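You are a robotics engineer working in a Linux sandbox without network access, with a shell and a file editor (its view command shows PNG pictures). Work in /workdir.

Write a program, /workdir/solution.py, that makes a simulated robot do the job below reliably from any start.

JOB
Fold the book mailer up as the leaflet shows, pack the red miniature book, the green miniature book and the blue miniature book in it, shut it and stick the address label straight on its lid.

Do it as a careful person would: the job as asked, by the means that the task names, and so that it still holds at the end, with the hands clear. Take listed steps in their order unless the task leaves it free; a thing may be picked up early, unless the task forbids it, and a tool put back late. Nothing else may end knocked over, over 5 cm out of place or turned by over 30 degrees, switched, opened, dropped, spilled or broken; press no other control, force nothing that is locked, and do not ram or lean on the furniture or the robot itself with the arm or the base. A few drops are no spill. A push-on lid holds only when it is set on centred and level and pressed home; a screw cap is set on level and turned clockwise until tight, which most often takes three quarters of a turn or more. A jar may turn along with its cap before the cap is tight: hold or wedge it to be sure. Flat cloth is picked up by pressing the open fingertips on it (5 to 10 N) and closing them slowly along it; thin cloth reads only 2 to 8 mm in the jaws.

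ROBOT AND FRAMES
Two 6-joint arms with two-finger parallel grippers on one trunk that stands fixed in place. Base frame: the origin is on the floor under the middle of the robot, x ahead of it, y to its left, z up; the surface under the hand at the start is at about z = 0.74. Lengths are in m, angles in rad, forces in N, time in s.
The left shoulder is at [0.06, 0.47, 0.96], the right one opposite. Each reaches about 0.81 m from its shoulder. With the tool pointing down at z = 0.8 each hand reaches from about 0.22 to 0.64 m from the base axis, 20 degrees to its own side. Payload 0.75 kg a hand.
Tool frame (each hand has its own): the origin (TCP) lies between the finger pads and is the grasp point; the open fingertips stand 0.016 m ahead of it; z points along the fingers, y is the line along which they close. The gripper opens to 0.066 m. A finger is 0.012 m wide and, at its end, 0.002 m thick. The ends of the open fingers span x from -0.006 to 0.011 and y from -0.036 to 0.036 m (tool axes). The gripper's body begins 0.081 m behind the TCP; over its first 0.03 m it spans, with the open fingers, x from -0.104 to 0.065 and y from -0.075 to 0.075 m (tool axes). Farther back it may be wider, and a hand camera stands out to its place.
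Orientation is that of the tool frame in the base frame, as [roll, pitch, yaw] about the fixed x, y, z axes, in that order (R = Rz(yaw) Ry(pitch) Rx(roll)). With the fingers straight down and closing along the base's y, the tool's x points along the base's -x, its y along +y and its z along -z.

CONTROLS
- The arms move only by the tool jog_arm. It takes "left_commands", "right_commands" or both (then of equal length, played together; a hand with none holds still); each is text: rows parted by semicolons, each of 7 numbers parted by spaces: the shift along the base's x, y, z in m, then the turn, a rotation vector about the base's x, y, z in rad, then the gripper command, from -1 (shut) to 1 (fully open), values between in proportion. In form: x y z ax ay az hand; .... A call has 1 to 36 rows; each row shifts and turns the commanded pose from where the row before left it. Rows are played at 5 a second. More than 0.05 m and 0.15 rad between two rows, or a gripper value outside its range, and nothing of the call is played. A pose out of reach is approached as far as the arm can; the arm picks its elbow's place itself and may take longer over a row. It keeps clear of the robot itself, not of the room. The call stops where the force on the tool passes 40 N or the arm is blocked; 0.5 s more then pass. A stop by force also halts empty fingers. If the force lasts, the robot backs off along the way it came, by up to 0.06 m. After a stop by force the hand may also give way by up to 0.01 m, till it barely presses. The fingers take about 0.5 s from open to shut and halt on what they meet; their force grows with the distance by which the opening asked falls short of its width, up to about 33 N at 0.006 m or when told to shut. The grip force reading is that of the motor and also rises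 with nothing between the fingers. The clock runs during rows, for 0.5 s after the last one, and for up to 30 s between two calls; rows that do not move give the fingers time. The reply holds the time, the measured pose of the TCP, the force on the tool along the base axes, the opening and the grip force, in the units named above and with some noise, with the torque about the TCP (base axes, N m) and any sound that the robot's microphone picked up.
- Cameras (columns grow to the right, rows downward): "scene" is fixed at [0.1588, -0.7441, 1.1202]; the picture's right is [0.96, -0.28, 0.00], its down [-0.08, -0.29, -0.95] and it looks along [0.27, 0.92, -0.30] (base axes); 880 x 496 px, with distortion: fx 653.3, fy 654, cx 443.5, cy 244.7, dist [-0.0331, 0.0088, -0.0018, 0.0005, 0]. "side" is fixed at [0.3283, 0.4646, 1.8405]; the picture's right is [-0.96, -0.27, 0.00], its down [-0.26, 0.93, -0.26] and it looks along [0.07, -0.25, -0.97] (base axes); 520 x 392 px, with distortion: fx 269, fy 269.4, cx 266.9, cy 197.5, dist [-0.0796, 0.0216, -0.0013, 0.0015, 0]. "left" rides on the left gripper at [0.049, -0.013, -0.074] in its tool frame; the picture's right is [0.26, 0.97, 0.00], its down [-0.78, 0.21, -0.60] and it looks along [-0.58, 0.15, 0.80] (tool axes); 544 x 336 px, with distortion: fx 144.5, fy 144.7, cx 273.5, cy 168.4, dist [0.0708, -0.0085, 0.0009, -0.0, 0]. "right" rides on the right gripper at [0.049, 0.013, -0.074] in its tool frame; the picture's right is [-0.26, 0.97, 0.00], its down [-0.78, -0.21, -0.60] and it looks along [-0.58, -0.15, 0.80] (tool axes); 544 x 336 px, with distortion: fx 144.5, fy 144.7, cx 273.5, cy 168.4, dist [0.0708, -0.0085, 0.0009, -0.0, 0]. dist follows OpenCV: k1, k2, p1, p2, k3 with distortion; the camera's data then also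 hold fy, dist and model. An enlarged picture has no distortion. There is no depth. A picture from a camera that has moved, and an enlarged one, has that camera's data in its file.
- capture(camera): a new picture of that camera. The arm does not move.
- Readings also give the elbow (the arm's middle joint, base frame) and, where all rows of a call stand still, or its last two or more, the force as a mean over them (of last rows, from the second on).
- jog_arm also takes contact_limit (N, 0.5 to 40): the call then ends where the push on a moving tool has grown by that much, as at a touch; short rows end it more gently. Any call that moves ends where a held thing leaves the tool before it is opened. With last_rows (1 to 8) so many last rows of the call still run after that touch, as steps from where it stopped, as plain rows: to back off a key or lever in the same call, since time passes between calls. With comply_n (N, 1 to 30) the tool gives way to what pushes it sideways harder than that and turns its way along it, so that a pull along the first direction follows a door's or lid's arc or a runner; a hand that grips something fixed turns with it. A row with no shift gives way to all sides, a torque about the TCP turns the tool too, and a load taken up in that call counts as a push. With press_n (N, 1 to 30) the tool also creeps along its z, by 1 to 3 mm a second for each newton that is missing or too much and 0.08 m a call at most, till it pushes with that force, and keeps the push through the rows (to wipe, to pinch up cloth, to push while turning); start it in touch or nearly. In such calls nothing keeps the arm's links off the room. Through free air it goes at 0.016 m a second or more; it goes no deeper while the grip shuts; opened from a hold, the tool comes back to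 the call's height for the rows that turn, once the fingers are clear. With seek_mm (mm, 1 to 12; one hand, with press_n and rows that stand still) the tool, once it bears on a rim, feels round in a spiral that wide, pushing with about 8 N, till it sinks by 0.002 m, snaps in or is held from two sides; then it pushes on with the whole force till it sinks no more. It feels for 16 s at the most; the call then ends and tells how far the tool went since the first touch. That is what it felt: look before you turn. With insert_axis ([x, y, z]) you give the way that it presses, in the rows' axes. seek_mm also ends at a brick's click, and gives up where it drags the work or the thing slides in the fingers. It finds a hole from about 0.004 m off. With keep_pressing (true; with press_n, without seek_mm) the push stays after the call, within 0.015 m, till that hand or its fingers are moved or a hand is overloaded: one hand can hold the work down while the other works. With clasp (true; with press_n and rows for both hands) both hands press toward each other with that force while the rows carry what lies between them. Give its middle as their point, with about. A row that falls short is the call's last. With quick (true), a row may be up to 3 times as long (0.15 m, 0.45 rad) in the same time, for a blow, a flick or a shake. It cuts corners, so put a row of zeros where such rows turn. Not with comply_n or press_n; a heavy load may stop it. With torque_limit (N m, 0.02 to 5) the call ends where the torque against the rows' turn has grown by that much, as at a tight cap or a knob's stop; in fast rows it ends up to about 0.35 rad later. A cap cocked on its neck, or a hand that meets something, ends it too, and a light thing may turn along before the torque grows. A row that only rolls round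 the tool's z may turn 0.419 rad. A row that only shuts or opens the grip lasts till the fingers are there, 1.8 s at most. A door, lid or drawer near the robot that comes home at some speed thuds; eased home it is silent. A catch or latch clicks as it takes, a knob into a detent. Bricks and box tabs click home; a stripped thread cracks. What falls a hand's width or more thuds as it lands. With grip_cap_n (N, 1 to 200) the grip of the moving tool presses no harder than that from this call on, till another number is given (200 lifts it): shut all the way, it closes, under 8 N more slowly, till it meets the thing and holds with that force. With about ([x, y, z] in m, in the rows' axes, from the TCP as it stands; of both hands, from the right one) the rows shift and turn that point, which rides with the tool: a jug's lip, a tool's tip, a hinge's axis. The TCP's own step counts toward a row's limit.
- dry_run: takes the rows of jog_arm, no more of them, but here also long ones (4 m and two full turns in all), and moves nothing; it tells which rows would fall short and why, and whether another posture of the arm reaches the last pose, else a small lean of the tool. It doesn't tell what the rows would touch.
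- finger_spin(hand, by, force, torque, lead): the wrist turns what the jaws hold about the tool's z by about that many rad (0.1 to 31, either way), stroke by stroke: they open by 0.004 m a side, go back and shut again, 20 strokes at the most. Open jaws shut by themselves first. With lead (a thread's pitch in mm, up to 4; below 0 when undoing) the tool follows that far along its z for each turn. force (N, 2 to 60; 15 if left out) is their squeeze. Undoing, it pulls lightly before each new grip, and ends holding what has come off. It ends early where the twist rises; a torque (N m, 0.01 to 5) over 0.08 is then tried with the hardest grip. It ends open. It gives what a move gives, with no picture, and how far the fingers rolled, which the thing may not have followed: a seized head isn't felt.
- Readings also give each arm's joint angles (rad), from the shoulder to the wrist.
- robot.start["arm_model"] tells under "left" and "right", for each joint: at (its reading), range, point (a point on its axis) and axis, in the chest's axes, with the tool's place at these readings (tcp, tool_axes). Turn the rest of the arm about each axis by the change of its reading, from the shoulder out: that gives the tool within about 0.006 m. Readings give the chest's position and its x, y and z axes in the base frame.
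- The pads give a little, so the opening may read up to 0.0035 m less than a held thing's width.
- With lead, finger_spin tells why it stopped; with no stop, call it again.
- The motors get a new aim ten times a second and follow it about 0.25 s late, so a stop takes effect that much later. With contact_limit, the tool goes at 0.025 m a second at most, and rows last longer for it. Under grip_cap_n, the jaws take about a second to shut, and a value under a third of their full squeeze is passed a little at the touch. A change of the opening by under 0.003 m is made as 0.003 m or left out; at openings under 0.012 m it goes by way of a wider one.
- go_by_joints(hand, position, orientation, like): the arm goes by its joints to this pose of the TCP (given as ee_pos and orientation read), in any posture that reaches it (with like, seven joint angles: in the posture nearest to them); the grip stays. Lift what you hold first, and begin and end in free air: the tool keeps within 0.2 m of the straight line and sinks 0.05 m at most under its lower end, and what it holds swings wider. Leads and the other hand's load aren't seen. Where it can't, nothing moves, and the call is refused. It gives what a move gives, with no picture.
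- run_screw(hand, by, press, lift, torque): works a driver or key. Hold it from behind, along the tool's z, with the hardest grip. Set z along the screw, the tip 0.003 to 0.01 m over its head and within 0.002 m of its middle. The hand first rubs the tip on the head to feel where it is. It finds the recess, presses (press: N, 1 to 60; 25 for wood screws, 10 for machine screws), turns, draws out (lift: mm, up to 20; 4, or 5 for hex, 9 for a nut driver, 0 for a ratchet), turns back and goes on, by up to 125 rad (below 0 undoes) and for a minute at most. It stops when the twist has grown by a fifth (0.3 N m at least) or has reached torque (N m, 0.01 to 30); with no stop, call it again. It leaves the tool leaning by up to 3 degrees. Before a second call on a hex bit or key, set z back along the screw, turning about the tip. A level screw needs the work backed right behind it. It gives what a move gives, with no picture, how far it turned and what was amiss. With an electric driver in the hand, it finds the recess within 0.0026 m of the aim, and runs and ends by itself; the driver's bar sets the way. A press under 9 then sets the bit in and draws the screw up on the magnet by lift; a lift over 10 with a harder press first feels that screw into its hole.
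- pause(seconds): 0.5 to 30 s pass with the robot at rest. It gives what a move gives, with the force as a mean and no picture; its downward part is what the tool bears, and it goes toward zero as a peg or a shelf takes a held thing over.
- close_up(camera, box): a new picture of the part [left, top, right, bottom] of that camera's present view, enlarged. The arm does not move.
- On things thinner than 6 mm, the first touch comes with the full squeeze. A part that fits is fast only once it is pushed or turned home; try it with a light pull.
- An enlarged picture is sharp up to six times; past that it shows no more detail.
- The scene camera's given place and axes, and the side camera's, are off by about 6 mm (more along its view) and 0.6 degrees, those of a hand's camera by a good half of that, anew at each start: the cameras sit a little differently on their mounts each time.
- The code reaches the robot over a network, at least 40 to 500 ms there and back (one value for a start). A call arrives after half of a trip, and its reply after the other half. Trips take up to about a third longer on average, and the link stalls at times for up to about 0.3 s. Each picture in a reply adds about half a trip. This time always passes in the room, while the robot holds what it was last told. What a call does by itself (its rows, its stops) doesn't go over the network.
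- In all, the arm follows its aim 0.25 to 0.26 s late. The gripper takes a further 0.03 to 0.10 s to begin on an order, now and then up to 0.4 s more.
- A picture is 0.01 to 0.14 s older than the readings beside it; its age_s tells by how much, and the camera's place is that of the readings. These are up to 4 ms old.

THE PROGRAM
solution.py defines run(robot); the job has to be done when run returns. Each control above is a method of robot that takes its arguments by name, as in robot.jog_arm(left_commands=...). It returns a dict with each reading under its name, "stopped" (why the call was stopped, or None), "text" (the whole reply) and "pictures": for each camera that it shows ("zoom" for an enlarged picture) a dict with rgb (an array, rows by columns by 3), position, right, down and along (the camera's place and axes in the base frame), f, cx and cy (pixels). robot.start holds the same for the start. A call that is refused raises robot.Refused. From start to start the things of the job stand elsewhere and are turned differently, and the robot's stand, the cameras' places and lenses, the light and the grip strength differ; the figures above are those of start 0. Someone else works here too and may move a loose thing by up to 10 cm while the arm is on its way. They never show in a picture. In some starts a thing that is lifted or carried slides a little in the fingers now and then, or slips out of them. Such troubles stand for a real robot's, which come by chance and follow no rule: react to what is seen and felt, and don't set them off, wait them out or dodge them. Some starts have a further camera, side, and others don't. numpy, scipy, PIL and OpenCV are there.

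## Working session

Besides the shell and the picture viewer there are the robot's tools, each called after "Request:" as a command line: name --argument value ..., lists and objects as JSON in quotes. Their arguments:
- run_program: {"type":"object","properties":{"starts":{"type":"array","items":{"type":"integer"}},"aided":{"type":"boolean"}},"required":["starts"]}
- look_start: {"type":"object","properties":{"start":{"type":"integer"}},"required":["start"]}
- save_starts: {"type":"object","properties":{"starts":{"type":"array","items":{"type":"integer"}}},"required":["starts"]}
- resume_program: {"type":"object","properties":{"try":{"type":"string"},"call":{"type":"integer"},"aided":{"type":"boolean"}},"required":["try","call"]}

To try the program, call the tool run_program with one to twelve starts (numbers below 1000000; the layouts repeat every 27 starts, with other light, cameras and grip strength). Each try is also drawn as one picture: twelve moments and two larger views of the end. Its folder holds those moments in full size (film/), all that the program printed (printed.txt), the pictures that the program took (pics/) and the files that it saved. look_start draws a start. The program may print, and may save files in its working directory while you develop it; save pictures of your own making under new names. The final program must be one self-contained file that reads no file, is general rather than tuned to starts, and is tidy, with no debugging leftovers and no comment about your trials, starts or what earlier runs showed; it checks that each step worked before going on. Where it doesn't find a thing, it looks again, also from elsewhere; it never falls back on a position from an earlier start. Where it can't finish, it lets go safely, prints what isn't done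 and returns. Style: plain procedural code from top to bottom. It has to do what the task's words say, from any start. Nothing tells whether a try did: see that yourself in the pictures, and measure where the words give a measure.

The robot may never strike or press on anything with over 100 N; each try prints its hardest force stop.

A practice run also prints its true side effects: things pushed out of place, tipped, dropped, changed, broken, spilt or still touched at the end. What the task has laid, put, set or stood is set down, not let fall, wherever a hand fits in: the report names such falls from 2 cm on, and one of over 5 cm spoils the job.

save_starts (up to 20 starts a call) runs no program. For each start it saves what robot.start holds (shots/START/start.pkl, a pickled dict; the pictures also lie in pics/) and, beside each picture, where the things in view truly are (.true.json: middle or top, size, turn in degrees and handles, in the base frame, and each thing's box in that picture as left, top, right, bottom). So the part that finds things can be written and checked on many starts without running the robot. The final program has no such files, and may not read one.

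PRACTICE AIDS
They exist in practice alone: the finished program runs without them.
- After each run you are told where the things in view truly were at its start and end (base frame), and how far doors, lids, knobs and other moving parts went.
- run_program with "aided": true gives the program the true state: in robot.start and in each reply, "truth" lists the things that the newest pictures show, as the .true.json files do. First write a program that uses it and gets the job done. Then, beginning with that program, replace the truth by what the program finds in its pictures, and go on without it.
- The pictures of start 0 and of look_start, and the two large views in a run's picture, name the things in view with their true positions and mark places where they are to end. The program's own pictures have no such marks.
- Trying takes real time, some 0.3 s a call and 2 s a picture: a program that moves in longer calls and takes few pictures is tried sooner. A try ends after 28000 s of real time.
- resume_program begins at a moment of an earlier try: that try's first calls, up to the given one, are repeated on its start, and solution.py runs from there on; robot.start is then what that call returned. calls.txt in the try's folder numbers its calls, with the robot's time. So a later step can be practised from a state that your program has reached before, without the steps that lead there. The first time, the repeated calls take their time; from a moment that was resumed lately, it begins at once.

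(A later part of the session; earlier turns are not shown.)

```bash
cd /workdir && cat dev/f_cal.py dev/g_find.py dev/h_things.py
```

```text
# ---------------------------------------------------------------- calibrating on the flat blank

ARM_SPREAD = np.r_[np.radians([0.6, 0.5, 0.6, 2.5, 2.0, 2.0]), [4 * MM] * 3, np.radians([0.25, 0.25, 0.4]),
                   [4 * MM] * 3, np.radians([0.3] * 3)]
FIXED_SPREAD = np.r_[[8 * MM] * 3, np.radians([0.6] * 3)]


def guess_blank(pics):
    """Place and turn of the flat blank, by matching its silhouette on the table."""
    views = [(pic, card_or_table(pic)) for pic in pics]
    outlines = [panel['outline'] for panel in PANELS.values()]
    return find_shape(views, outlines, TABLE + 2 * HALF, (0.15, -0.25), (0.55, 0.35), 5 * MM, np.radians(np.arange(-180, 180, 3)))[0]


def sight_blank(pic, reach):
    """The camera's pose over the flat blank from its outline, searched for so many degrees round."""
    o, B = box_frame()
    p, R = camera_pose(pic)
    p, R = B.T @ (p - o), B.T @ R
    points, normals = EDGE[EDGE_BEYOND < 0] + HALF * UP, EDGE_OUT[EDGE_BEYOND < 0]
    mark_card(pic)
    pairs = np.stack([points - 8 * MM * normals, points + 8 * MM * normals])[:, ::2] - p
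    grid = np.radians(np.arange(-reach, reach + 0.1, 1.5))
    swings = Rotation.from_rotvec(np.stack(np.meshgrid(grid, grid, grid), -1).reshape(-1, 3)).as_matrix()
    c = pairs[:, None] @ (swings @ R)
    values = sample(cv2.GaussianBlur(pic['card'], (0, 0), pic['f'] / 100), pixels(pic, c)) * (c[..., 2] > 0.02)
    R = swings[(values[0] - values[1]).sum(1).argmax()] @ R
    moved = np.zeros(6)
    prior = np.diag([1 / 0.01 ** 2] * 3 + [1 / 0.03 ** 2] * 3)
    for span in (12, 10, 8, 7, 5, 4, 3, 3):
        c = (points - p) @ R
        x = pixels(pic, c)
        across = unit(pixels(pic, c + cross(normals, UP) @ R * MM) - x + 1e-9)[:, ::-1] * [-1, 1]
        across *= np.sign(((pixels(pic, c + normals @ R * MM) - x) * across).sum(1))[:, None]
        miss, drop = strongest(outline_drop(pic, x, across, span), span)
        good = (drop > 3) & (c[:, 2] > 0.02) & (c[:, 2] > 0.4 * np.linalg.norm(c, axis=1))
        J = np.stack([((pixels(pic, (points - p - e[:3]) @ (turn(e[3:]) @ R)) - x) * across).sum(1) / 1e-5
                      for e in np.eye(6) * 1e-5], 1)
        step = np.zeros(6)
        for scale in (1, 0.7, 0.5, 0.35, 0.25, 0.2, 0.2):
            w = good / (1 + ((miss - J @ step) / (span * scale)) ** 2) ** 2
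            step = np.linalg.solve((J.T * w) @ J + prior * span / 3, (J.T * w) @ miss - prior @ moved * span / 3)
        moved += step
        p, R = p + step[:3], turn(step[3:]) @ R
    return dict(pic=pic, p=p, R=R, info=(J.T * w) @ J, used=int((w > 0.3).sum()))


def calibrate(sights):
    """Adjust the arms', the cameras' and the blank's places to all sights; returns each sight's misfit."""
    names = list(S['cal'])
    spread = np.concatenate([ARM_SPREAD if n in HANDS else FIXED_SPREAD for n in names])
    cuts = np.cumsum([len(S['cal'][n]) for n in names])[:-1]
    floor = np.diag([0.4 * MM] * 3 + [np.radians(0.08)] * 3) ** 2
    weights = [np.linalg.cholesky(np.linalg.inv(np.linalg.inv(s['info'] + np.eye(6)) + floor)).T for s in sights]

    def misfits(x):
        cal = dict(zip(names, np.split(x[3:] * spread, cuts)))
        o, B = box_frame(x[:3] * 0.01)
        out = []
        for sight, weight in zip(sights, weights):
            p, R = camera_pose(sight['pic'], cal[sight['pic']['camera']])
            out.append(weight @ np.r_[sight['p'] - B.T @ (p - o), turn_of(sight['R'] @ R.T @ B)])
        return np.array(out)

    def residuals(x):
        m = misfits(x)
        size = np.linalg.norm(m, axis=1, keepdims=True) + 1e-9
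        return np.r_[(m * np.sqrt(np.log1p((size / 5) ** 2)) * 5 / size).ravel(), x[3:]]

    x = np.r_[S['box'] / 0.01, np.concatenate([S['cal'][n] for n in names]) / spread]
    x = least_squares(lambda x: np.r_[misfits(x).ravel(), x[3:]], x, method='lm', xtol=1e-4, max_nfev=400).x
    if np.linalg.norm(misfits(x), axis=1).max() > 5:
        x = least_squares(residuals, x, method='lm', xtol=1e-4, max_nfev=1500).x
    S['box'] = x[:3] * 0.01
    S['cal'].update(zip(names, np.split(x[3:] * spread, cuts)))
    return np.linalg.norm(misfits(x), axis=1)


def learn_tint(pic):
    """Set the camera's colour cast by the blank's own colour."""
    o, B = box_frame()
    bright, warm, _ = [sample_at(pic, image, card_points({}) @ B.T + o) for image in colours(pic)]
    S['tint'][pic['camera']] += np.array([np.median(warm[bright > 60]) - CARD_WARMER, 0])


def survey_pose(hand, x, y, z, azimuth, lean, roll):
    """A tool pose over the blank, given for the right hand and mirrored for the left."""
    s = SIDE[hand]
    return np.array([x, y * s + np.clip(S['box'][1], -0.04, 0.04), z]), pointing(azimuth * s, lean, roll * s), OPEN


def survey():
    """Find the flat blank and calibrate the arms and cameras on it; begin again if it is moved meanwhile."""
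    pics = list(S['robot'].start['pictures'].values())
    for _ in range(4):
        S['box'] = guess_blank(pics)
        for hand in HANDS:
            jump(hand, posture(hand, *survey_pose(hand, 0.33, -0.22, 0.96, 40, 5, 0)[:2]))
        pics = [look(name) for name in S['lens']]
        S['box'] = guess_blank(pics)
        sights = [sight_blank(pic, 7.5) for pic in pics]
        calibrate(sights)
        for view in [(0.30, -0.15, 0.88, 90, 30, 0), (0.42, -0.16, 0.86, 120, 25, 60), (0.44, -0.14, 0.88, 80, 5, -70),
                     (0.33, -0.12, 0.87, 0, 25, -50), (0.30, -0.16, 0.85, 50, 0, 10)]:
            go({hand: survey_pose(hand, *view) for hand in HANDS})
            pics = [look(hand) for hand in HANDS]
            sights += [sight_blank(pic, 3) for pic in pics]
            misfit = calibrate(sights)
        S['sights'] = sights  # DEV
        print([s['used'] for s in sights], misfit.round(1))  # DEV
        if sum(s['used'] < 40 or m > 4 for s, m in zip(sights, misfit) if s['pic']['camera'] in HANDS) < 2:
            for pic in pics:
                learn_tint(pic)
            return
        S['cal'] = {name: 0 * cal for name, cal in S['cal'].items()}
    raise Trouble('the flat mailer was not found')


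# ---------------------------------------------------------------- finding the mailer, however it is folded

NAMES = list(PANELS)
FOLD_RANGE = {'base': (0, 60), 'back': (0, 120), 'front': (0, 120), 'lid': (-20, 96), 'tuck': (-20, 130)}


def make_view(pic):
    """A picture made ready for fitting the mailer to it."""
    mark_card(pic)
    height, width = pic['card'].shape
    p, R = camera_pose(pic)
    xy = np.stack(np.meshgrid(np.arange(3, width, 7), np.arange(3, height, 7)), -1).reshape(-1, 2)
    depth = arm_depth(pic)
    grain = 2 * MM * pic['f'] / max(np.linalg.norm(box_frame()[0] - p), 0.2)
    slopes = [cv2.Sobel(image, cv2.CV_32F, *order) / 8 for image in (pic['light'] / 0.05, pic['card'] / 0.3) for order in ((1, 0), (0, 1))]
    tensor = [cv2.GaussianBlur(slopes[a] * slopes[b] + slopes[a + 2] * slopes[b + 2], (0, 0), max(grain, 1.2)) for a, b in ((0, 0), (0, 1), (1, 1))]
    return dict(pic=pic, p=p, R=R, depth=depth, grain=max(grain, 1.5), tensor=tensor, rays=rays(pic, xy),
                card=pic['card'][xy[:, 1], xy[:, 0]], arms=depth[xy[:, 1], xy[:, 0]])


def placed_frames(place, folds):
    """The panels' rotations and shifts in the base frame."""
    o, B = box_frame(place)
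    R, t = map(np.array, zip(*panel_frames(folds).values()))
    return B @ R, t @ B.T + o


def cast(frames, origin, directions):
    """For each ray, the distance to the first panel that it meets (9 for none), and that panel."""
    R, t = frames
    start, d = np.einsum('kji,kj->ki', R, origin - t), directions @ R
    reach = -start[:, None, 2] / (d[..., 2] + 1e-12)
    cells = np.clip((start[:, None, :2] + reach[..., None] * d[..., :2]) / MM + 300.5, 0, 600).astype(int)
    reach = np.where((CHART[cells[..., 1], cells[..., 0]] == np.arange(len(R))[:, None]) & (reach > 0), reach, 9)
    return reach.min(0), reach.argmin(0)


def seen_edges(view, frames):
    """The panels' edges that the camera would see: points, panels, pixels, normals, and which lie against the room."""
    pic, p, R = view['pic'], view['p'], view['R']
    axes = frames[0][EDGE_PANEL]
    points, out = (axes @ EDGE[..., None])[..., 0] + frames[1][EDGE_PANEL], (axes @ EDGE_OUT[..., None])[..., 0]
    distance = np.linalg.norm(points - p, axis=1)
    ray, face = (points - p) / distance[:, None], axes[..., 2]
    aside = unit(cross(cross(out, face), ray))
    aside *= np.sign((aside * out).sum(1))[:, None]
    x = pixels(pic, ray @ R)
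    keep = np.flatnonzero((np.abs((ray * face).sum(1)) > 0.12) & (ray @ R[:, 2] > 0.4) & (distance > 0.03)
                          & (sample(view['depth'], x) > distance))
    points, ray, aside, face, distance = points[keep], ray[keep], aside[keep], face[keep], distance[keep]
    inside = cast(frames, p, unit(points - MM * aside - p))[0]
    outside, beyond = cast(frames, p, unit(points + 3.5 * MM * aside - p))
    outline = outside == 9
    apart = (outside > distance + 8 * MM) & (EDGE_BEYOND[keep] < 0) & (beyond != EDGE_PANEL[keep])
    seen = (inside > distance - 7 * MM) & (outline | apart)
    points = points + outline[:, None] * HALF * face * np.sign((face * aside).sum(1))[:, None]
    c = (points[seen] - p) @ R
    x = pixels(pic, c)
    across = unit(pixels(pic, c + cross(aside, ray)[seen] @ R * MM) - x + 1e-9)[:, ::-1] * [-1, 1]
    across *= np.sign(((pixels(pic, c + aside[seen] @ R * MM) - x) * across).sum(1))[:, None]
    return points[seen], EDGE_PANEL[keep][seen], x, across, outline[seen]


def likeness(views, place, folds, edges=True):
    """How well the mailer so placed and folded covers card and no table, with its edges on those of the pictures."""
    frames, score = placed_frames(place, folds), 0.0
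    for view in views:
        covered = cast(frames, view['p'], view['rays'] @ view['R'].T)[0] < view['arms']
        card = view['card'][covered]
        score += np.minimum(card, 0.6 * card).sum() * 49 / (2 * view['grain']) ** 2
        if edges:
            _, _, x, across, _ = seen_edges(view, frames)
            a, b, c = [sample(image, x, np.nan) for image in view['tensor']]
            strength = a * across[:, 0] ** 2 + 2 * b * across[:, 0] * across[:, 1] + c * across[:, 1] ** 2
            score += np.nansum(2 * strength / (strength + a + c - strength + 0.5) - 0.8)
    return score


def shift_search(views, place, folds, steps):
    """Shift and turn the mailer while that makes it match the pictures better; place and score."""
    best = likeness(views, place, folds, False)
    for step in steps:
        moves = [sign * step * MM * np.array(way) for way in ((1, 0, 0), (0, 1, 0), (0, 0, 8)) for sign in (1, -1)]
        for _ in range(8):
            scores = [likeness(views, place + m, folds, False) for m in moves]
            if max(scores) <= best + 1:
                break
            best, place = max(scores), place + moves[np.argmax(scores)]
    return place, best


def fold_search(views, place, folds, name):
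    """The folds with one crease set to the angle that matches the pictures best."""
    tries = [{**folds, name: angle} for angle in np.r_[folds.get(name, 0.0), np.arange(*FOLD_RANGE.get(name, (-24, 125)), 4.0)]]
    if name.endswith('outer'):
        top, inner = name.replace('outer', 'top'), name.replace('outer', 'inner')
        tries += [{**folds, name: a, top: b, inner: c} for a, b, c in [(0, 0, 0), (90, 90, 90)] + [
            (a, b, c) for a in range(35, 80, 10) for b, c in ((10, 0), (35, 0), (40, 25), (50, 45))]]
    return max(tries, key=lambda trial: likeness(views, place, trial) + 3 * (trial is tries[0]))


def edge_fit(views, place, folds, loose, spans):
    """Draw the mailer's edges onto those of the pictures: place, folds, and how much of its outline was found there."""
    spread = np.r_[0.02, 0.02, 0.15, [np.radians(15 if name in loose else 0.01 if name == 'base' else 3) for name in NAMES],
                   ([0.7 * MM] * 3 + [np.radians(0.2)] * 3) * len(views)]
    start = np.r_[place, np.radians([folds.get(name, 0.0) for name in NAMES]), np.zeros(6 * len(views))]
    x, count = start.copy(), 3 + len(NAMES)
    for span in spans:
        frames = placed_frames(x[:3], dict(zip(NAMES, np.degrees(x[3:count]))))
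        hinges = (frames[0] @ np.array([panel['axis'] for panel in PANELS.values()])[..., None])[..., 0]
        pivots = (frames[0] @ np.array([panel['pivot'] for panel in PANELS.values()])[..., None])[..., 0] + frames[1]
        parts = []
        for k, view in enumerate(views):
            own = slice(count + 6 * k, count + 6 * k + 6)
            pic, p, R = view['pic'], view['p'] + x[own][:3], turn(x[own][3:]) @ view['R']
            points, panels, xy, across, outline = seen_edges({**view, 'p': p, 'R': R}, frames)
            reach = int(np.ceil(span * view['grain'] / 2))
            light = edge_profile(pic['light'], xy, across, reach + 0.5)
            card = edge_profile(pic['card'], xy, across, reach + 3)
            step = np.nan_to_num(np.abs(light[:, 2:] - light[:, :-2]) * 100 * (np.minimum(card[:, 12:], card[:, :-12]) > -0.3))
            near = np.exp(-0.5 * np.linspace(-1, 1, step.shape[1]) ** 2)
            miss, strength = strongest(np.where(outline[:, None], outline_drop(pic, xy, across, reach), step) * near, reach)
            told = outline & (np.abs(card[:, [2 * reach, 2 * reach + 12]]).min(1) > 0.3)
            slope = np.stack([((pixels(pic, (points + e - p) @ R) - xy) * across).sum(1) / 1e-5 for e in np.eye(3) * 1e-5], 1)
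            J = np.zeros((len(points), len(x)))
            J[:, :2], J[:, 2] = slope[:, :2], cross(points - [*x[:2], 0], slope)[:, 2]
            J[:, 3:count] = (cross(points[:, None] - pivots, slope[:, None]) * hinges).sum(2) * CARRIES[:, panels].T
            J[:, own] = -np.c_[slope, cross(points - p, slope)]
            scale = np.maximum(np.linalg.norm(slope, axis=1) * MM, 0.7)
            parts.append((J / scale[:, None], miss / scale, (strength > 2) * np.where(outline, 0.5, 0.15), told))
        J, miss, weight, told = map(np.concatenate, zip(*parts))
        step = np.zeros(len(x))
        for part in (1, 0.7, 0.5, 0.4, 0.3):
            w = weight / (1 + ((miss - J @ step) / max(span * part, 1.5)) ** 2) ** 2
            step = np.linalg.solve((J.T * w) @ J + np.diag(spread ** -2), (J.T * w) @ miss - (x - start) / spread ** 2)
        x += step
    found = int((told & (w > 0.12)).sum())
    return x[:3], dict(zip(NAMES, np.degrees(x[3:count]))), found, found / max(told.sum(), 1)


def fit_mailer(views, place, folds, loose):
    """Place and folds that match the pictures, starting from a guess; also how many outline points agree, and their share."""
    place = shift_search(views, place, folds, (12, 6, 3))[0]
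    if loose:
        place = edge_fit(views, place, folds, (), (10, 6, 4))[0]
    for _ in range(2):
        before = folds
        for name in loose:
            folds = fold_search(views, place, folds, name)
        if all(abs(folds[name] - before.get(name, 0)) < 10 for name in loose):
            break
        place = edge_fit(views, shift_search(views, place, folds, (6, 3))[0], folds, (), (8, 5))[0]
    return edge_fit(views, place, folds, loose, (10, 7, 5, 4, 3))


# ---------------------------------------------------------------- finding the books and the label

BOOK = np.array([54.0, 78.0, 16.0])
LABEL = np.array([60.0, 80.0])
BOARD_HEIGHT, FEEDER_HEIGHT = 12 * MM, 75 * MM
COLOURS = ('red', 'green', 'blue')
CORNERS = np.array([(1, 1), (-1, 1), (-1, -1), (1, -1)]) / 2


def of_colour(pic, colour):
    """For each pixel: 1 where it has a book's colour or the label's white, -1 where not, 0 where that cannot be told."""
    bright, warm, yellow = colours(pic)
    if colour == 'white':
        grey = cv2.GaussianBlur(pic['rgb'].min(2).astype('f4'), (0, 0), 0.7)
        table = np.percentile(grey[(np.abs(warm) < 0.025) & (np.abs(yellow) < 0.03) & (bright > 40)], 70)
        level = np.minimum((grey / table - 1.4) / 0.3, (0.03 - yellow) / 0.04)
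    else:
        level = {'red': warm - 0.33, 'green': np.minimum(-0.17 - warm, yellow + 0.15), 'blue': -0.25 - yellow}[colour] / 0.12
    level = cv2.morphologyEx(np.clip(level, -1, 1).astype('f4'), cv2.MORPH_CLOSE, np.ones((5, 5)))
    return level * (arm_depth(pic) > 1) * (bright > 16)


def refine_rectangle(views, size, place, z):
    """Fit a level rectangle closely to views (picture, likeness): its place, and the share of its edge that was seen."""
    corners = CORNERS * size * MM
    edge = np.concatenate([a + np.linspace(0.08, 0.92, 16)[:, None] * (b - a) for a, b in zip(corners, np.roll(corners, -1, 0))])
    out = np.repeat([(0, 1), (-1, 0), (0, -1), (1, 0)], 16, 0)
    distance = np.linalg.norm(np.r_[place[:2], z] - camera_pose(views[0][0])[0])
    steps = np.array([MM, MM, 0.025])

    def contrast(x, width, images):
        halo, (x, y, yaw) = 4 * MM * np.tanh(x[3] / 4), place + x[:3] * steps
        points = np.stack([edge + (halo - width) * out, edge + (halo + width) * out]) @ about_z(yaw)[:, :2].T + [x, y, z]
        return sum(np.subtract(*sample_at(pic, image, points)) for pic, image in images) / 2

    x = np.zeros(4)
    for width in (4 * MM, 2 * MM):
        blurred = [(pic, cv2.GaussianBlur(image, (0, 0), 0.7 * width * pic['f'] / distance)) for pic, image in views]
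        x = minimize(lambda x: -contrast(x, width, blurred).mean(), x, method='Nelder-Mead',
                     options=dict(initial_simplex=x + np.eye(5, 4) * width / MM, xatol=0.05, fatol=1e-4)).x
    return place + x[:3] * steps, np.mean(contrast(x, 5 * MM, views) > 0.4)


def find_rectangle(pics, colour, size, z, middle, reach):
    """Place (x, y, turn) of a level rectangle of a colour within reach of a point, or None."""
    views = [(pic, of_colour(pic, colour)) for pic in pics]
    place, score = find_shape(views, [CORNERS * size * MM], z, np.subtract(middle, reach), np.add(middle, reach), 3 * MM,
                              np.radians(np.arange(-180, 0, 5)))
    place, share = refine_rectangle(views, size, place, z)
    return place if score > 0.6 and share > 0.4 else None
```

```bash
cd /workdir && cat dev/i_place.py dev/j_fold.py
```

```text
# ---------------------------------------------------------------- keeping track of the mailer and making room for a step

PLACES = np.stack(np.meshgrid(np.arange(0.29, 0.445, 0.01), np.arange(-0.12, 0.245, 0.01),
                              np.radians(np.arange(-125, -54, 5))), -1).reshape(-1, 3)
AMPLE = 18 * MM
SLIDING = pointing(160, 15)


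def fold(name):
    return S['folds'].get(name, 0.0)


def expect(folds):
    S['folds'] = {**S['folds'], **folds}


def distance(a, b):
    """How far the mailer's parts travel between two places."""
    return np.linalg.norm((a - b)[..., :2], axis=-1) + 0.13 * np.abs((a - b)[..., 2])


def locate(*loose):
    """Look at the mailer with the hands' cameras; the named creases may stand anywhere. Returns how far it has moved."""
    o, B = box_frame()
    around = (np.r_[card_points(S['folds']), card_points({}) * 0.6] * 1.15) @ B.T + o
    pics = [look(hand, around) for hand in HANDS]
    before = S['box']
    S['box'], S['folds'] = estimate(pics, loose)
    return distance(before, S['box'])


def confirm(*loose):
    """Look again just before touching the mailer."""
    if locate(*loose) > 20 * MM:
        raise Trouble('the mailer has been moved')


def parked(hand, place=None):
    return pose(hand, (200, -20, 170), pointing(180, 35, 0), 66, place=place)


def park(*hands):
    """Wait beside the mailer, looking at it, out of the other hand's way."""
    for hand in hands:
        if hand in S['pinch']:
            let_go(hand)
        if np.linalg.norm(parked(hand)[0] - aimed(hand)[0]) > 25 * MM or S['grip'][hand] < OPEN / 2:
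            go({hand: parked(hand)})


def ease(hand, p, R):
    """How far tool poses lie within the arm's reach and the wrist's range, as a length."""
    wrist = p - 0.2 * R[..., 2] - S['model'][hand]['point'][1]
    span = np.linalg.norm(wrist, axis=-1)
    rise = np.arcsin(wrist[..., 2] / span) + np.arccos(np.clip((0.306 ** 2 + span ** 2 - 0.3 ** 2) / (0.612 * span), -1, 1))
    forearm = unit(wrist - 0.306 * (np.cos(rise)[..., None] * unit(wrist * [1, 1, 0]) + np.sin(rise)[..., None] * UP))
    bend = np.degrees(np.arccos((forearm * R[..., 2]).sum(-1)))
    twist = np.degrees(np.arccos(np.clip((unit(cross(forearm, R[..., 2])) * R[..., 1]).sum(-1), -1, 1)))
    return np.min([0.59 - span, (np.degrees(rise) - 10.7) * 4 * MM, (bend - 12) * 2 * MM, (172 - twist) * 2 * MM], 0)


def at_places(points, places):
    """Points given in the mailer's axes, for each place of the mailer."""
    B = Rotation.from_euler('z', places[:, 2:]).as_matrix()
    return points @ B.transpose(0, 2, 1) + np.c_[places[:, :2], np.full(len(places), TABLE + HALF)][:, None]


def thinned(points, cell):
    return points[np.unique((points / cell).round(), axis=0, return_index=True)[1]]


def hands_room(stances, places):
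    """For each place of the mailer, the least room that the hands have in the stances (hand, pose) on it."""
    o, B = box_frame()
    room, low = np.full(len(places), np.inf), []
    for hand, (p, R, gap, _) in stances:
        frame = at_places(np.r_[[p - o], p - o + R.T] @ B, places)
        room = np.minimum(room, ease(hand, frame[:, 0], (frame[:, 1:] - frame[:, :1]).transpose(0, 2, 1)))
        low += [[*(p - o + R @ ball[:3]) @ B, ball[3]] for ball in tool_balls(gap)]
    low = thinned(np.array([ball for ball in low if ball[2] - ball[3] < 0.11]), 12 * MM)
    within = room > -AMPLE
    middles = at_places(low[:, :3], places[within])
    gaps = [to_thing(middles, ROBOT_STAND) - 12 * MM] + [to_thing(middles, thing) for thing in S['things'].values()]
    room[within] = np.minimum(room[within], (np.min(gaps, 0) - low[:, 3]).min(1))
    return room


def card_room(places):
    """For each place of the mailer, its distance from the other things."""
    frames = panel_frames(S['folds']).values()
    edges = np.concatenate([EDGE[EDGE_PANEL == k] @ R.T + t for k, (R, t) in enumerate(frames)])
    points = at_places(thinned(edges[edges[:, 2] < 0.1], 20 * MM), places)
    return np.min([to_thing(points, thing).min(1) for thing in [ROBOT_STAND, *S['things'].values()]], 0)


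def on_front(hand, u, height=34, force=0, gap=0, v=-51.5, place=None):
    """The pose that pinches the front wall."""
    return pose(hand, (u, v, height), facing(pointing(180, 25)[:, 2], (0, 1, 0)), gap, push=(0, 0, -force), place=place)


def pinch_stances(hand, u):
    return [(hand, on_front(hand, u, 85, 0, 44)), (hand, on_front(hand, u, gap=44))]


def steady_front(hand, u):
    """Pinch the front wall upright and press the mailer onto the table with it."""
    if S['pinch'].get(hand) == u:
        return
    park(OTHER[hand])
    if hand in S['pinch']:
        let_go(hand)

    def over(height):
        return on_front(hand, u, height, 0, 44, swung('front', fold('front'), (0, -114, 0))[0][1])

    go({hand: over(90)}, True)
    confirm('front')
    move(hand, over(85), over(55), on_front(hand, u, gap=44), speed=0.08)
    move(hand, *[on_front(hand, u, gap=gap) for gap in (25, 8, 0, 0, 0)], on_front(hand, u, force=10))
    if jaws(hand) < 1.2:
        raise Trouble('the front wall is not between the fingers')
    S['pinch'][hand] = u
    expect({'front': 90})


def carry(hand, u, target):
    """Draw the mailer to another place by its pinched front wall."""
    start, idle = S['box'], OTHER[hand]
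    steady_front(hand, u)
    go({idle: parked(idle, max(start, target, key=lambda place: -SIDE[idle] * place[1]))})
    move(hand, *[on_front(hand, u, 37, place=start + part * (target - start)) for part in np.linspace(0, 1, 6)],
         on_front(hand, u, place=target), on_front(hand, u, force=10, place=target), speed=0.08)
    S['box'] = target
    park(idle)


def on_flap(hand, height, force=0, place=None):
    point = (85, 0, height + 62) if fold('lid') > 70 else (135, 83, height) if fold('back') < 8 else (135, 20, height)
    return pose(hand, point, SLIDING, push=(0, 0, -force), place=place)


def slide(target):
    """Slide the mailer over the table with a fingertip on a flat flap at either side, or on either end of the shut lid."""
    def together(*stages):
        if play({hand: glide(hand, [on_flap(hand, *stage) for stage in stages]) for hand in HANDS}):
            raise Trouble('the mailer does not slide')

    go({hand: on_flap(hand, 20 + fold('base')) for hand in HANDS}, True)
    confirm()
    start = S['box']
    far = distance(start, target)
    together((20, 0), (5, 0), (3.5, 6))
    together(*[(3.5, 6, start + part * (target - start)) for part in np.linspace(0, 1 + 6 * MM / max(far, 0.02), 2 + int(far / 0.007))[1:]])
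    S['box'] = target
    expect({'base': 0})
    unload(*HANDS, rise=30)


def best_place(stances, moving):
    """The place with most room for the stances that is near, square and free to go to: its merit, room and the place."""
    places = np.r_[[S['box']], PLACES[PLACES[:, 0] > S['nearest']]]
    room = hands_room(stances, places)
    room[1:] = np.minimum(room[1:], hands_room(moving, places[1:]) + AMPLE / 2)
    chosen = np.r_[0, 1 + np.argsort(-room[1:])[:2500]]
    places, clear = places[chosen], card_room(places[chosen])
    room = np.minimum(room[chosen], clear)
    merit = np.minimum(room, AMPLE) - 0.025 * distance(places, S['box']) - 0.015 * np.abs(places[:, 2] + np.pi / 2)
    merit[0] += 7 * MM
    for k in np.argsort(-merit):
        if card_room(places[0] + np.linspace(0, 1, 8)[:, None] * (places[k] - places[0])).min() >= min(clear[0], 8 * MM) - MM:
            return merit[k], room[k], places[k] if k else None


def bring(stances, hands, u=52):
    """Move the mailer to where one of the hands has room for a step with stances(hand); returns that hand."""
    for _ in range(4):
        plans = []
        for hand in hands:
            movers = [OTHER[hand], hand] if fold('front') > 60 and fold('lid') < 70 else [None]
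            movers.sort(key=lambda mover: mover and hands_room(pinch_stances(mover, u), S['box'][None])[0] < 0)
            moving = pinch_stances(movers[0], u) if movers[0] else [(each, on_flap(each, 4)) for each in HANDS]
            plans.append((*best_place(stances(hand), moving), hand, movers[0]))
        _, room, target, hand, mover = max(plans, key=lambda plan: plan[0])
        print('   plan', stances.__name__, hand, '%.0f' % (room / MM), None if target is None else (target * [1000, 1000, 57.3]).round())  # DEV
        if target is None:
            break
        carry(mover, u, target) if mover else slide(target)
        locate('base')
    return hand


# ---------------------------------------------------------------- the front and back walls

ON_LID, ON_BASE = pointing(140, 20, 20), pointing(130, 22, -40)
AT_EDGE, UNDER = pointing(172, 14, 90), pointing(180, 55, 90)
LOWER = lower_finger(UNDER)
TIPPING, BEHIND_FRONT, ON_FLAP = pointing(188, 28, 85), pointing(94, 39, -90), pointing(180, 8, 170)


def hold(hand, u, v, axes, brace=(0, 0), gap=0):
    """Press the mailer onto the table with the fingertips."""
    move(hand, pose(hand, (u, v, 6), axes, gap), pose(hand, (u, v, 3.5), axes, gap, push=(0, 0, -3)), speed=0.06)
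    for force in (18, 13, 8):
        if not play({hand: glide(hand, [pose(hand, (u, v, 3.5), axes, gap, push=(*brace, -force))])}):
            break
    expect({'base': 0})


def at_wing(hand, angle, push=0.0, out=0.0, down=0.0, above=0.0):
    """The pose with a fingertip against the edge of the wing, as that rises."""
    x, r = swung('right wing', angle, (146 + out, 174, above))
    return pose(hand, x, AT_EDGE, 36, LOWER, -push * r[:, 0] - down * UP)


def under_wing(hand, u, height):
    return pose(hand, (u, 180, height), UNDER, 66, LOWER)


def under_lid(hand, angle):
    x, r = swung('back', angle, (86, 180, 0))
    return pose(hand, x, facing(pointing(180, 55 + 15 * min(1, angle / 45))[:, 2], -LOWER * r[:, 2]), 66, LOWER)


def back_stances(hand):
    holder = OTHER[hand]
    return [(holder, pose(holder, (75, 170, 3), ON_LID)), (holder, pose(holder, (20, -10, 3), ON_BASE))] + [
        (hand, target) for target in (at_wing(hand, 0, out=7), under_wing(hand, 154, 2), under_lid(hand, 5), under_lid(hand, 45),
                                      under_lid(hand, 92), drawn_back(under_lid(hand, 45), 75))]


def lift_wing(hand):
    """Bend the flat wing up a little by friction: a fingertip on the table presses on its edge, then rises with it."""
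    holder, wing = OTHER[hand], hand + ' wing'
    go({holder: pose(holder, (75, 170, 20), ON_LID), hand: at_wing(hand, 0, out=9, above=12)}, True)
    confirm()
    move(holder, pose(holder, (75, 170, 15), ON_LID))
    hold(holder, 75, 170, ON_LID, brace=(-3, 0))
    for force in (9, 11, 13):
        locate()
        move(hand, at_wing(hand, 0, out=4, above=3), at_wing(hand, 0, 0, 3, 2), at_wing(hand, 0, 3, 0, 3), at_wing(hand, 0, force, 0, 2), speed=0.02)
        follow(hand, lambda angle: at_wing(hand, angle, force), 0, 23, LOWER, speed=0.02, stray=np.array([-1 / 7, 0, 0]))
        move(hand, at_wing(hand, 12, 4), at_wing(hand, 8, out=8), at_wing(hand, 0, out=12, above=12), speed=0.03)
        expect({wing: 9})
        locate(wing)
        if fold(wing) > 6.5:
            return unload(holder)
    raise Trouble('the wing does not lift')


def raise_back():
    """Get a finger under the lid by its wing and swing lid and back wall up."""
    hand = bring(back_stances, [hand for hand in HANDS if fold(hand + ' wing') > 6.5] or HANDS)
    holder = OTHER[hand]
    if fold(hand + ' wing') < 6.5:
        lift_wing(hand)
    go({hand: under_wing(hand, 158, 12), holder: pose(holder, (20, -10, 20), ON_BASE)}, True)
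    hold(holder, 20, -10, ON_BASE)
    confirm()
    move(hand, under_wing(hand, 151, 4), under_wing(hand, 148, 2), under_wing(hand, 136, 2), speed=0.02)
    move(hand, under_wing(hand, 86, 3))
    move(hand, *[under_lid(hand, angle) for angle in (*np.linspace(5, 92, 12), 75, 60, 45)], speed=0.08)
    expect({'back': 35})
    withdraw(hand, 75)
    unload(holder, rise=40)
    park(*HANDS)
    locate('back', 'base')


def on_back(hand, angle):
    return pose(hand, swung('back', angle, (65, 92, 4))[0], TIPPING)


def behind_front(hand, v, height, force=0):
    return pose(hand, (30, v, height), BEHIND_FRONT, 66, 1, (0, 0, -force))


def under_front(hand, angle, force=0):
    return behind_front(hand, *swung('front', angle, (0, -102, 0))[0][1:], force)


def round_lid(hand, angle, u=78, wider=0, force=0):
    """The pose that has the lid between the fingers, from the side."""
    x = swung('back', angle, (u, np.interp(angle, [120, 150], [145, 135]), max(0, u - 92) * 0.12 - wider / 2))[0]
    r = swung('back', min(angle, 142), x)[1]
    return pose(hand, x, facing(pointing(180, np.interp(angle, [90, 140], [54, 38]))[:, 2], r[:, 2]),
                np.interp(angle, [110, 140], [14, 22]) + wider, -1, (0, 0, -force))


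def crease_stances(hand):
    holder = OTHER[hand]
    return [(holder, pose(holder, (195, 0, height), ON_FLAP, 60)) for height in (3, 90)] + [
        (hand, round_lid(hand, *x)) for x in [(42, 165, 36), (34,), (90,), (125,), (160,), (76, 165, 26)]]


def front_stances(hand):
    holder = OTHER[hand]
    return crease_stances(holder) + [
        (holder, target) for target in (on_back(holder, 69), on_back(holder, 15), pose(holder, (55, 0, 3), TIPPING))] + [
        (hand, target) for target in (behind_front(hand, -116, 80), behind_front(hand, -92, 4), under_front(hand, 100), under_front(hand, 155))]


def bear_down(hand, on_wall):
    """Press an overfolded wall down by and by, so that its ears give way and it comes to its stop."""
    for angle, force in [(140, 4), (146, 8), (152, 10), (158, 11), (162, 12), (164, 14), (164, 14), (164, 14)]:
        press(hand, *[on_wall(hand, angle, force=force)] * 3)


def raise_front():
    """Tip the base up by pressing the back wall down, set it down with a finger under the front wall, and crease that."""
    hand = bring(front_stances, HANDS)
    holder, back = OTHER[hand], fold('back')
    go({holder: on_back(holder, back + 35 - fold('base')), hand: behind_front(hand, -116, 80 + fold('base'))}, True)
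    confirm('base')
    if fold('front') < 30:
        if fold('base') < 10:
            move(holder, *[on_back(holder, angle) for angle in np.linspace(back + 5, back - 19, 4)], speed=0.06)
        move(hand, behind_front(hand, -112, 35), behind_front(hand, -100, 10), behind_front(hand, -92, 4), speed=0.08)
        move(holder, on_back(holder, back + 5), speed=0.08)
    else:
        move(hand, behind_front(hand, -122, 30), under_front(hand, 20), speed=0.08)
    move(holder, pose(holder, (55, 12, 50), TIPPING), pose(holder, (55, 0, 30), TIPPING), speed=0.08)
    hold(holder, 55, 0, TIPPING)
    expect({'front': max(15, fold('front'))})
    locate()
    follow(hand, lambda angle: under_front(hand, angle), 30, 100, 1, speed=0.06, within=5)
    move(hand, *[under_front(hand, angle) for angle in (80, 60, 48)], speed=0.08)
    unload(holder, rise=10)
    hold(holder, 55, 33, TIPPING)
    follow(hand, lambda angle: under_front(hand, angle), 50, 128, 1, speed=0.06, within=3)
    move(holder, pose(holder, (55, 33, 3.5), TIPPING, push=(0, 0, -8)))
    bear_down(hand, under_front)
    move(hand, *[under_front(hand, angle) for angle in (145, 120, 100, 80, 60)], behind_front(hand, -115, 80), speed=0.1)
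    expect({'front': 92, 'left front ear': -40, 'right front ear': -40})
    go({hand: pose(hand, (150, -70, 110), pointing(140, 20, 0), 60)})
    locate('front', 'left front ear', 'right front ear')
    if fold('front') > 60:
        crease_back(holder)
    else:
        unload(holder, rise=90)
        park(*HANDS)


def crease_back(hand=None):
    """Take the lid between the fingers and fold the back wall well past upright; the hand, if named, now holds the base down."""
    holding = hand is not None
    if not holding:
        hand = bring(crease_stances, HANDS)
        park(*HANDS)
    holder = OTHER[hand]
    go({holder: pose(holder, (195, 0, 90), ON_FLAP, 60)})
    hold(holder, 195, 0, ON_FLAP, gap=60)
    if holding:
        unload(hand, rise=90)
    go({hand: pose(hand, (170, 40, 110), pointing(180, 40, 90), 50)})
    go({hand: round_lid(hand, fold('back') + 8, 165, 36)}, True)
    confirm('back')
    back = fold('back')
    move(hand, round_lid(hand, back, 155, 36), round_lid(hand, back, 78, 36), round_lid(hand, back), speed=0.08)
    follow(hand, lambda angle: round_lid(hand, angle), back, 130, -1, speed=0.08, within=4)
    bear_down(hand, round_lid)
    move(hand, *[round_lid(hand, angle) for angle in np.linspace(145, 78, 8)], round_lid(hand, 76, 78, 26), round_lid(hand, 76, 165, 26), speed=0.1)
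    expect({'back': 80, 'lid': -5, hand + ' wing': -20, 'left back ear': -40, 'right back ear': -40})
    unload(holder, rise=60)
    park(*HANDS)
    locate('back', 'front', hand + ' wing')
```

```bash
cd /workdir && cat dev/k_side.py dev/l_pack.py
```

```text
# ---------------------------------------------------------------- the ears and the side walls

OUTER = lower_finger(pointing(180, 30, 90))
INNER = -lower_finger(pointing(180, 10, -90))


def round_flap(hand, way, crease, height, u, out, gap):
    """The pose with one fingertip so far along from a flap's crease and so far out from the mailer's middle."""
    lean = np.interp(u, [-10, 38], [58 + 2 * way, 48]) - max(0, 35 - height) / 5
    return pose(hand, (crease + u, way * out, height), facing(pointing(180, lean)[:, 2], (0, -1, 0)), gap, way)


def flap_path(hand, way, wall, crease, height, length, angle, dip=0):
    """Poses that come up to an upright flap, sweep it round its crease, pinch it flat on its wall, and let go.

    A sweep that dips so many mm at first spares a wall that is not held."""
    def at(u, out, gap, above=0):
        return round_flap(hand, way, crease, height + above, u, out, gap)

    radius, bent = length - 13, np.radians(min(angle, 0))
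    outside = wall + 27 - 0.75 * length * np.sin(bent)
    sweep = [at(4 + radius * np.cos(a), wall - radius * np.sin(a), np.interp(a, [0, 1.4], [12, 66]), np.interp(a, [0.8, 1.7], [-dip, 0]))
             for a in np.linspace(bent, 2.1, 10)]
    pinch = [at(-14, 25, 36)] + [at(-14, min(49.5, 54 - gap), gap) for gap in (20, 10, 0, 0, 0)]
    release = [at(-12, 52.5 - gap, gap) for gap in (20, 40, length + 9, length + 9)]
    return at(length + 21, outside + 2, 12, 35), [at(length * np.cos(bent) - 9, outside, 12, -dip)] + sweep, pinch, release + [drawn_back(release[-1], 85)]


def pinch_flap(hand, path):
    go({hand: path()[0]}, True)
    confirm()
    start, sweep, pinch, release = path()
    move(hand, start, *sweep, speed=0.08)
    move(hand, *pinch, speed=0.06)
    move(hand, *release, speed=0.08)


def path_stances(hand, path):
    start, sweep, pinch, release = path
    return [(hand, target) for target in (start, *sweep[::3], pinch[-1], release[-1])]


def ear_path(hand, wall):
    return flap_path(hand, 1 if wall == 'back' else -1, swung('back', fold(wall), (0, 86, 0))[0][1], 100, 35, 47,
                     fold('%s %s ear' % (hand, wall)), 22 * (wall == 'back'))


def on_inner(raised, bend, d):
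    """Place (u, height) on the outside of the inner wall, d mm from its crease."""
    R, t = panel_frames({'right outer': raised, 'right top': min(bend, 90), 'right inner': max(0, bend - 90)})['right inner']
    return (R @ [173.1 + d, 0, -2] + t / MM + 1.5 * UP)[[0, 2]]


def under_flap(hand, u, height, lean=30):
    return pose(hand, (u, -28, height), pointing(180, lean, 90), 66, OUTER)


def raise_stances(hand):
    return pinch_stances(OTHER[hand], 52) + [(hand, under_flap(hand, *x)) for x in [
        (248, 90), (248, 5), (216, 5), on_inner(50, 0, 36), (*on_inner(90, 75, 36), 45), (175, 125)]]


def ear_stances(hand):
    return raise_stances(hand) + path_stances(hand, ear_path(hand, 'back')) + path_stances(hand, ear_path(hand, 'front'))


def fold_ear(hand, wall):
    """Fold an ear of the front or back wall in."""
    ear = '%s %s ear' % (hand, wall)
    bring(ear_stances, [hand])
    steady_front(OTHER[hand], 52)
    pinch_flap(hand, lambda: ear_path(hand, wall))
    expect({ear: 100, wall: max(fold(wall), 84)})
    park(hand)
    locate(ear, 'back')


def raise_flap(hand):
    """Lift the mailer to get a finger under a side flap, stand that up and break its upper crease."""
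    holder = OTHER[hand]
    bring(raise_stances, [hand])
    steady_front(holder, 52)
    go({hand: under_flap(hand, 248, 90)})
    confirm()
    move(holder, on_front(holder, 52), on_front(holder, 52, 60, v=-48.5), speed=0.06)
    move(hand, *[under_flap(hand, *x) for x in [(248, 10), (240, 5), (216, 5)]], speed=0.08)
    move(holder, on_front(holder, 52), on_front(holder, 52, force=10), speed=0.06)
    move(hand, *[under_flap(hand, *on_inner(a, 0, np.interp(a, [10, 40], [42, 36]))) for a in range(10, 91, 10)],
         *[under_flap(hand, *on_inner(90, bend, 36), 30 + bend / 5) for bend in (20, 40, 60, 78)], speed=0.08)
    move(hand, *[under_flap(hand, *x) for x in [(*on_inner(90, 40, 40), 33), (140, 112), (175, 125)]], speed=0.1)
    expect({hand + ' outer': 50, hand + ' top': 26})
    park(hand)
    locate(hand + ' outer')


def astride(hand, height, gap, force=0, u=100, lean=0.5):
    """The pose that takes a side wall between the fingers."""
    return pose(hand, (u, -22, height), pointing(180, lean, -90), gap, push=(0, 0, -force))


def behind_flap(hand, u, height, lean, gap):
    return pose(hand, (u, -22, height), pointing(180, lean, -90 + np.interp(u, [70, 190], [0, 15]) * (height > 70)), gap, INNER)


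def rolling(hand, bend, d):
    """The pose with one finger on the inner wall as it is rolled down, and the other backing the outer wall."""
    lean = np.interp(bend, [70, 110, 145], [24, 17, -3])
    u, height = on_inner(90, bend, d)
    backing = np.interp(bend, [60, 85, 108, 125], [132, 128, 109, 105])
    return behind_flap(hand, u, height, lean, max(13, (backing - u) / np.cos(np.radians(lean))))


def wall_closed(hand):
    return fold(hand + ' outer') > 80 and fold(hand + ' top') + fold(hand + ' inner') > 160


def way_to_roll(hand):
    """Poses that stand the side flap up and begin to roll it; one that is rolled already is taken by its outer wall."""
    if fold(hand + ' inner') > 35:
        return [pose(hand, (u, -22, height), pointing(180, lean, -90), 66, -INNER) for u, height, lean in [
            (185, 100, 30), (172, 42, 36), (135, 44, 34), (108, 48, 28)]] + [rolling(hand, 108, 36)]
    return [behind_flap(hand, *x) for x in [(195, 135, 8, 10), (192, 80, 8, 10), (140, 86, 12, 24)]] + [
        rolling(hand, *x) for x in [(35, 20), (60, 20), (85, 26), (108, 36)]]


def roll_stances(hand):
    return pinch_stances(OTHER[hand], 52) + [(hand, target) for target in (
        *way_to_roll(hand), rolling(hand, 158, 46), astride(hand, 6, 0), astride(hand, 17, 0, lean=-3), astride(hand, 118, 26))]


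def squeeze_wall(hand):
    """Squeeze the side wall shut low down; rolling the hand meanwhile lifts the tab along the floor to its slot."""
    for _ in range(4):
        middle = 104.5 - jaws(hand) / 2
        limit_grip(hand, 8)
        move(hand, *[astride(hand, 17, 0, 6, middle, -3)] * 3, astride(hand, 17, 0, 0, middle, -3))
        middle = 104.5 - jaws(hand) / 2
        limit_grip(hand, FULL_GRIP)
        move(hand, *[astride(hand, 17 + 2 * f, 0, 0, middle + f * (100 - middle), -3 + 10 * f) for f in (0.2, 0.4, 0.6, 0.8, 1, 1, 1)])
        print('   squeezed %.1f' % jaws(hand))  # DEV
        if jaws(hand) < 11:
            break
    move(hand, *[astride(hand, 19, 0)] * 3)


def roll_flap(hand):
    """Roll the inner wall down over the ears, stroke its tab into the slot and press the wall home from above."""
    holder = OTHER[hand]
    bring(roll_stances, [hand])
    steady_front(holder, 52)
    go({hand: way_to_roll(hand)[0]})
    confirm()
    move(hand, *way_to_roll(hand)[:4], speed=0.08)
    move(hand, *way_to_roll(hand)[4:], *[rolling(hand, *x) for x in [(125, 44), (140, 48), (150, 48), (158, 46)]], speed=0.04)
    expect({hand + ' ' + name: 90 for name in ('outer', 'top', 'inner', 'back ear', 'front ear')})
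    squeeze_wall(hand)
    limit_grip(hand, 8)
    press(hand, astride(hand, 19, 0, 6), astride(hand, 6, 0, 10), speed=0.02)
    limit_grip(hand, FULL_GRIP)
    move(hand, *[astride(hand, 12, 26)] * 3, astride(hand, 78, 26), speed=0.1)
    move(hand, *[astride(hand, 78, 1, u=98.5)] * 2, astride(hand, 68, 1, u=98.5), speed=0.06)
    press(hand, astride(hand, 65, 1, 17, 98.5), speed=0.06)
    unload(hand, rise=40)
    expect({'back': 90, 'lid': 0})
    park(*HANDS)
    locate(hand + ' outer', 'back', 'front')


# ---------------------------------------------------------------- packing the books

PACKING_LEAN = 18
SLOTS = {'red': 58, 'green': -58, 'blue': 0}
BOOK_VIEWS = [(0.36, 0.44, 8), (0.48, 0.46, 20), (0.30, 0.56, 0), (0.42, 0.28, 20)]


def comfortable(hand, p, R):
    """Whether a tool pose lies well within the arm's reach."""
    try:
        q = posture(hand, p, R)
    except Trouble:
        return False
    return np.linalg.norm(p - 0.2 * R[:, 2] - S['model'][hand]['point'][1]) < 0.585 and q[4] > 0.2 and abs(q[5]) < 2.98


def book_top(place):
    """The height of a book's top, by what it lies on."""
    if to_thing(np.r_[place[:2], TABLE], dict(place=S['box'], size=np.array([0.19, 0.1, 0.01]))) < 0:
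        return TABLE + 2 * HALF + BOOK[2] * MM
    on_board = 'board' not in S['things'] or to_thing(np.r_[place[:2], TABLE], S['things']['board']) < 0
    return TABLE + BOARD_HEIGHT * on_board + BOOK[2] * MM


def note_book(colour, place):
    S['things'][colour] = dict(place=place, size=np.r_[BOOK[:2] * MM, book_top(place) - TABLE])


def see_book(pics, colour, middle, reach):
    """Look for a book in pictures and note where it lies; False if it is not seen."""
    place = middle
    for within in (reach, 0.02):
        place = find_rectangle(pics, colour, BOOK[:2], book_top(place), place[:2], within)
        if place is None:
            return False
    note_book(colour, place)
    return True


def find_books(wanted):
    """Look over the table, from several places if need be, till the wanted books are found."""
    pics = []
    for hand, (x, y, lean) in [('left', view) for view in BOOK_VIEWS] + [('right', (0.36, -0.1, 15)), ('left', (0.3, 0.12, 0))]:
        if hand == 'right' or y < 0.2:
            park(OTHER[hand])
        go({hand: (np.array([x, y, 1.0]), pointing(0, lean), OPEN)})
        pics.append(look(hand))
        if len(pics) > 1:
            wanted = [colour for colour in wanted if not see_book(pics, colour, np.array([0.48, 0.25]), np.array([0.32, 0.5]))]
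        if not wanted:
            return
    raise Trouble('the %s book was not found' % wanted[0])


def note_board():
    """The board that the books lie on in a row."""
    middles = np.array([S['things'][colour]['place'][:2] for colour in COLOURS])
    along = np.linalg.svd(middles - middles.mean(0))[2][0]
    S['things']['board'] = dict(place=np.r_[middles.mean(0), np.arctan2(along[1], along[0])], size=np.array([0.32, 0.12, BOARD_HEIGHT]))


def book_grip(top, yaw):
    """A hand and its tool's axes across a book, as near as the arm allows to those that it is packed with."""
    ways = [(abs(lean - PACKING_LEAN) + 1.2 * abs(skew) + 2 * abs(tilt), end, lean, skew, tilt) for end in (90, -90)
            for lean in (18, 24, 12, 6, 0) for skew in (0, 5, -5, 10, -10) for tilt in (0, 5, -5)]
    for hand in HANDS:
        for _, end, lean, skew, tilt in sorted(ways):
            azimuth = np.degrees(yaw) + end + skew
            R = turn(about_z(np.radians(azimuth))[:, 0] * np.radians(tilt)) @ pointing(azimuth, lean, 180)
            if all(comfortable(hand, top + height * MM * UP - R @ TIP, R) for height in (-10, 60)):
                return hand, R
    raise Trouble('a book is out of reach')


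def take_book(colour, depth):
    """Pick a book up across its width, with the fingertips so many mm below its top; returns the hand."""
    def at(height, gap=OPEN):
        return top + height * MM * UP - R @ TIP, R, gap, FREE

    for _ in range(4):
        place = S['things'][colour]['place']
        top = np.r_[place[:2], book_top(place)]
        hand, R = book_grip(top, place[2])
        go({hand: at(60)})
        if not see_book([look(hand)], colour, place, 0.13):
            find_books([colour])
        elif np.linalg.norm(S['things'][colour]['place'][:2] - place[:2]) < 15 * MM:
            break
    place = S['things'].pop(colour)['place']
    top = np.r_[place[:2], book_top(place)]
    hand, R = book_grip(top, place[2])
    move(hand, at(8), speed=0.1)
    settle([hand])
    move(hand, at(-depth), speed=0.04)
    settle([hand], tries=1)
    limit_grip(hand, 22)
    move(hand, *[at(-depth, 0)] * 5, at(15, 0), speed=0.05)
    move(hand, at(45, 0), speed=0.15)
    print('   grip %s %.1f' % (colour, jaws(hand)))  # DEV
    if not 45 < jaws(hand) < 59:
        raise Trouble('the %s book is not in the hand' % colour)
    S['load'][hand] = np.array([[*(R.T @ (about_z(place[2]) @ [x, y, depth - 8]) + TIP / MM), 13] for x in (-17, 17) for y in (-29, 0, 29)]) * MM
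    return hand


def in_mailer(hand, u, height, gap, force=0):
    """A pose in the open mailer; u counts to the right for either hand."""
    return pose(hand, (u * SIDE[hand], 4, height), pointing(90, PACKING_LEAN, 180), gap, push=(0, 0, -force))


def pack_stances(hand):
    return [(hand, in_mailer(hand, u, height, 54)) for u in (-32, 32) for height in (10, 100)]


def lay_book(hand, u, depth):
    """Set the held book down on the mailer's floor and let go of it."""
    rest = 3 + BOOK[2] - depth
    go({hand: in_mailer(hand, u, 100, 0)})
    if locate() > 3 * MM:
        go({hand: in_mailer(hand, u, 100, 0)})
    if jaws(hand) < 45:
        raise Trouble('the book has slipped out')
    move(hand, in_mailer(hand, u, rest + 24, 0), speed=0.08)
    settle([hand])
    move(hand, in_mailer(hand, u, rest, 0), in_mailer(hand, u, rest, 0, 3), speed=0.04)
    S['load'][hand] = NO_LOAD
    move(hand, *[in_mailer(hand, u, rest + 1, 61)] * 3, in_mailer(hand, u, 32, 61), speed=0.06)
    limit_grip(hand, FULL_GRIP)


def push_book(hand, start, end):
    """Push a book along the mailer's floor with the shut fingers."""
    side = np.sign(end)
    behind = -side * (BOOK[0] / 2 + 6)
    move(hand, *[in_mailer(hand, start + behind * 1.3, 32, 0)] * 3, in_mailer(hand, start + behind * 1.3, 10, 0), speed=0.08)
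    settle([hand], tries=1)
    follow(hand, lambda u: in_mailer(hand, side * u + behind, 10, 0), abs(start) - 8, abs(end), speed=0.04)
    move(hand, in_mailer(hand, end + behind * 1.3, 30, 0), speed=0.08)


def in_box_frame(place):
    """A place (x, y, turn) as u, v in mm and a turn in degrees from square, on the mailer."""
    o, B = box_frame()
    u, v, _ = (np.r_[place[:2], 0] - o) @ B / MM
    return u, v, (np.degrees(place[2] - S['box'][2]) + 90) % 180 - 90


def pack_book(colour):
    """Lay a book in its place on the mailer's floor: the first two at the ends, the last between them."""
    slot = SLOTS[colour]
    depth = 10 if slot else 7
    if colour not in S['things']:
        find_books([colour])
    bring(pack_stances, ['left'])
    park('right')
    if 'left' in S['pinch']:
        let_go('left')
    hand = take_book(colour, depth)
    lay_book(hand, slot * 28 / 58, depth)
    if slot:
        push_book(hand, slot * 28 / 58, slot)
    move(hand, in_mailer(hand, 0, 60, 0), in_mailer(hand, 0, 110, 66), speed=0.15)
    locate()
    if not see_book([look(hand)], colour, S['box'], 0.1):
        raise Trouble('the %s book is not in the mailer' % colour)
    print('   packed', colour, np.round(in_box_frame(S['things'].pop(colour)['place']), 1))  # DEV
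    S['packed'].append(colour)
```

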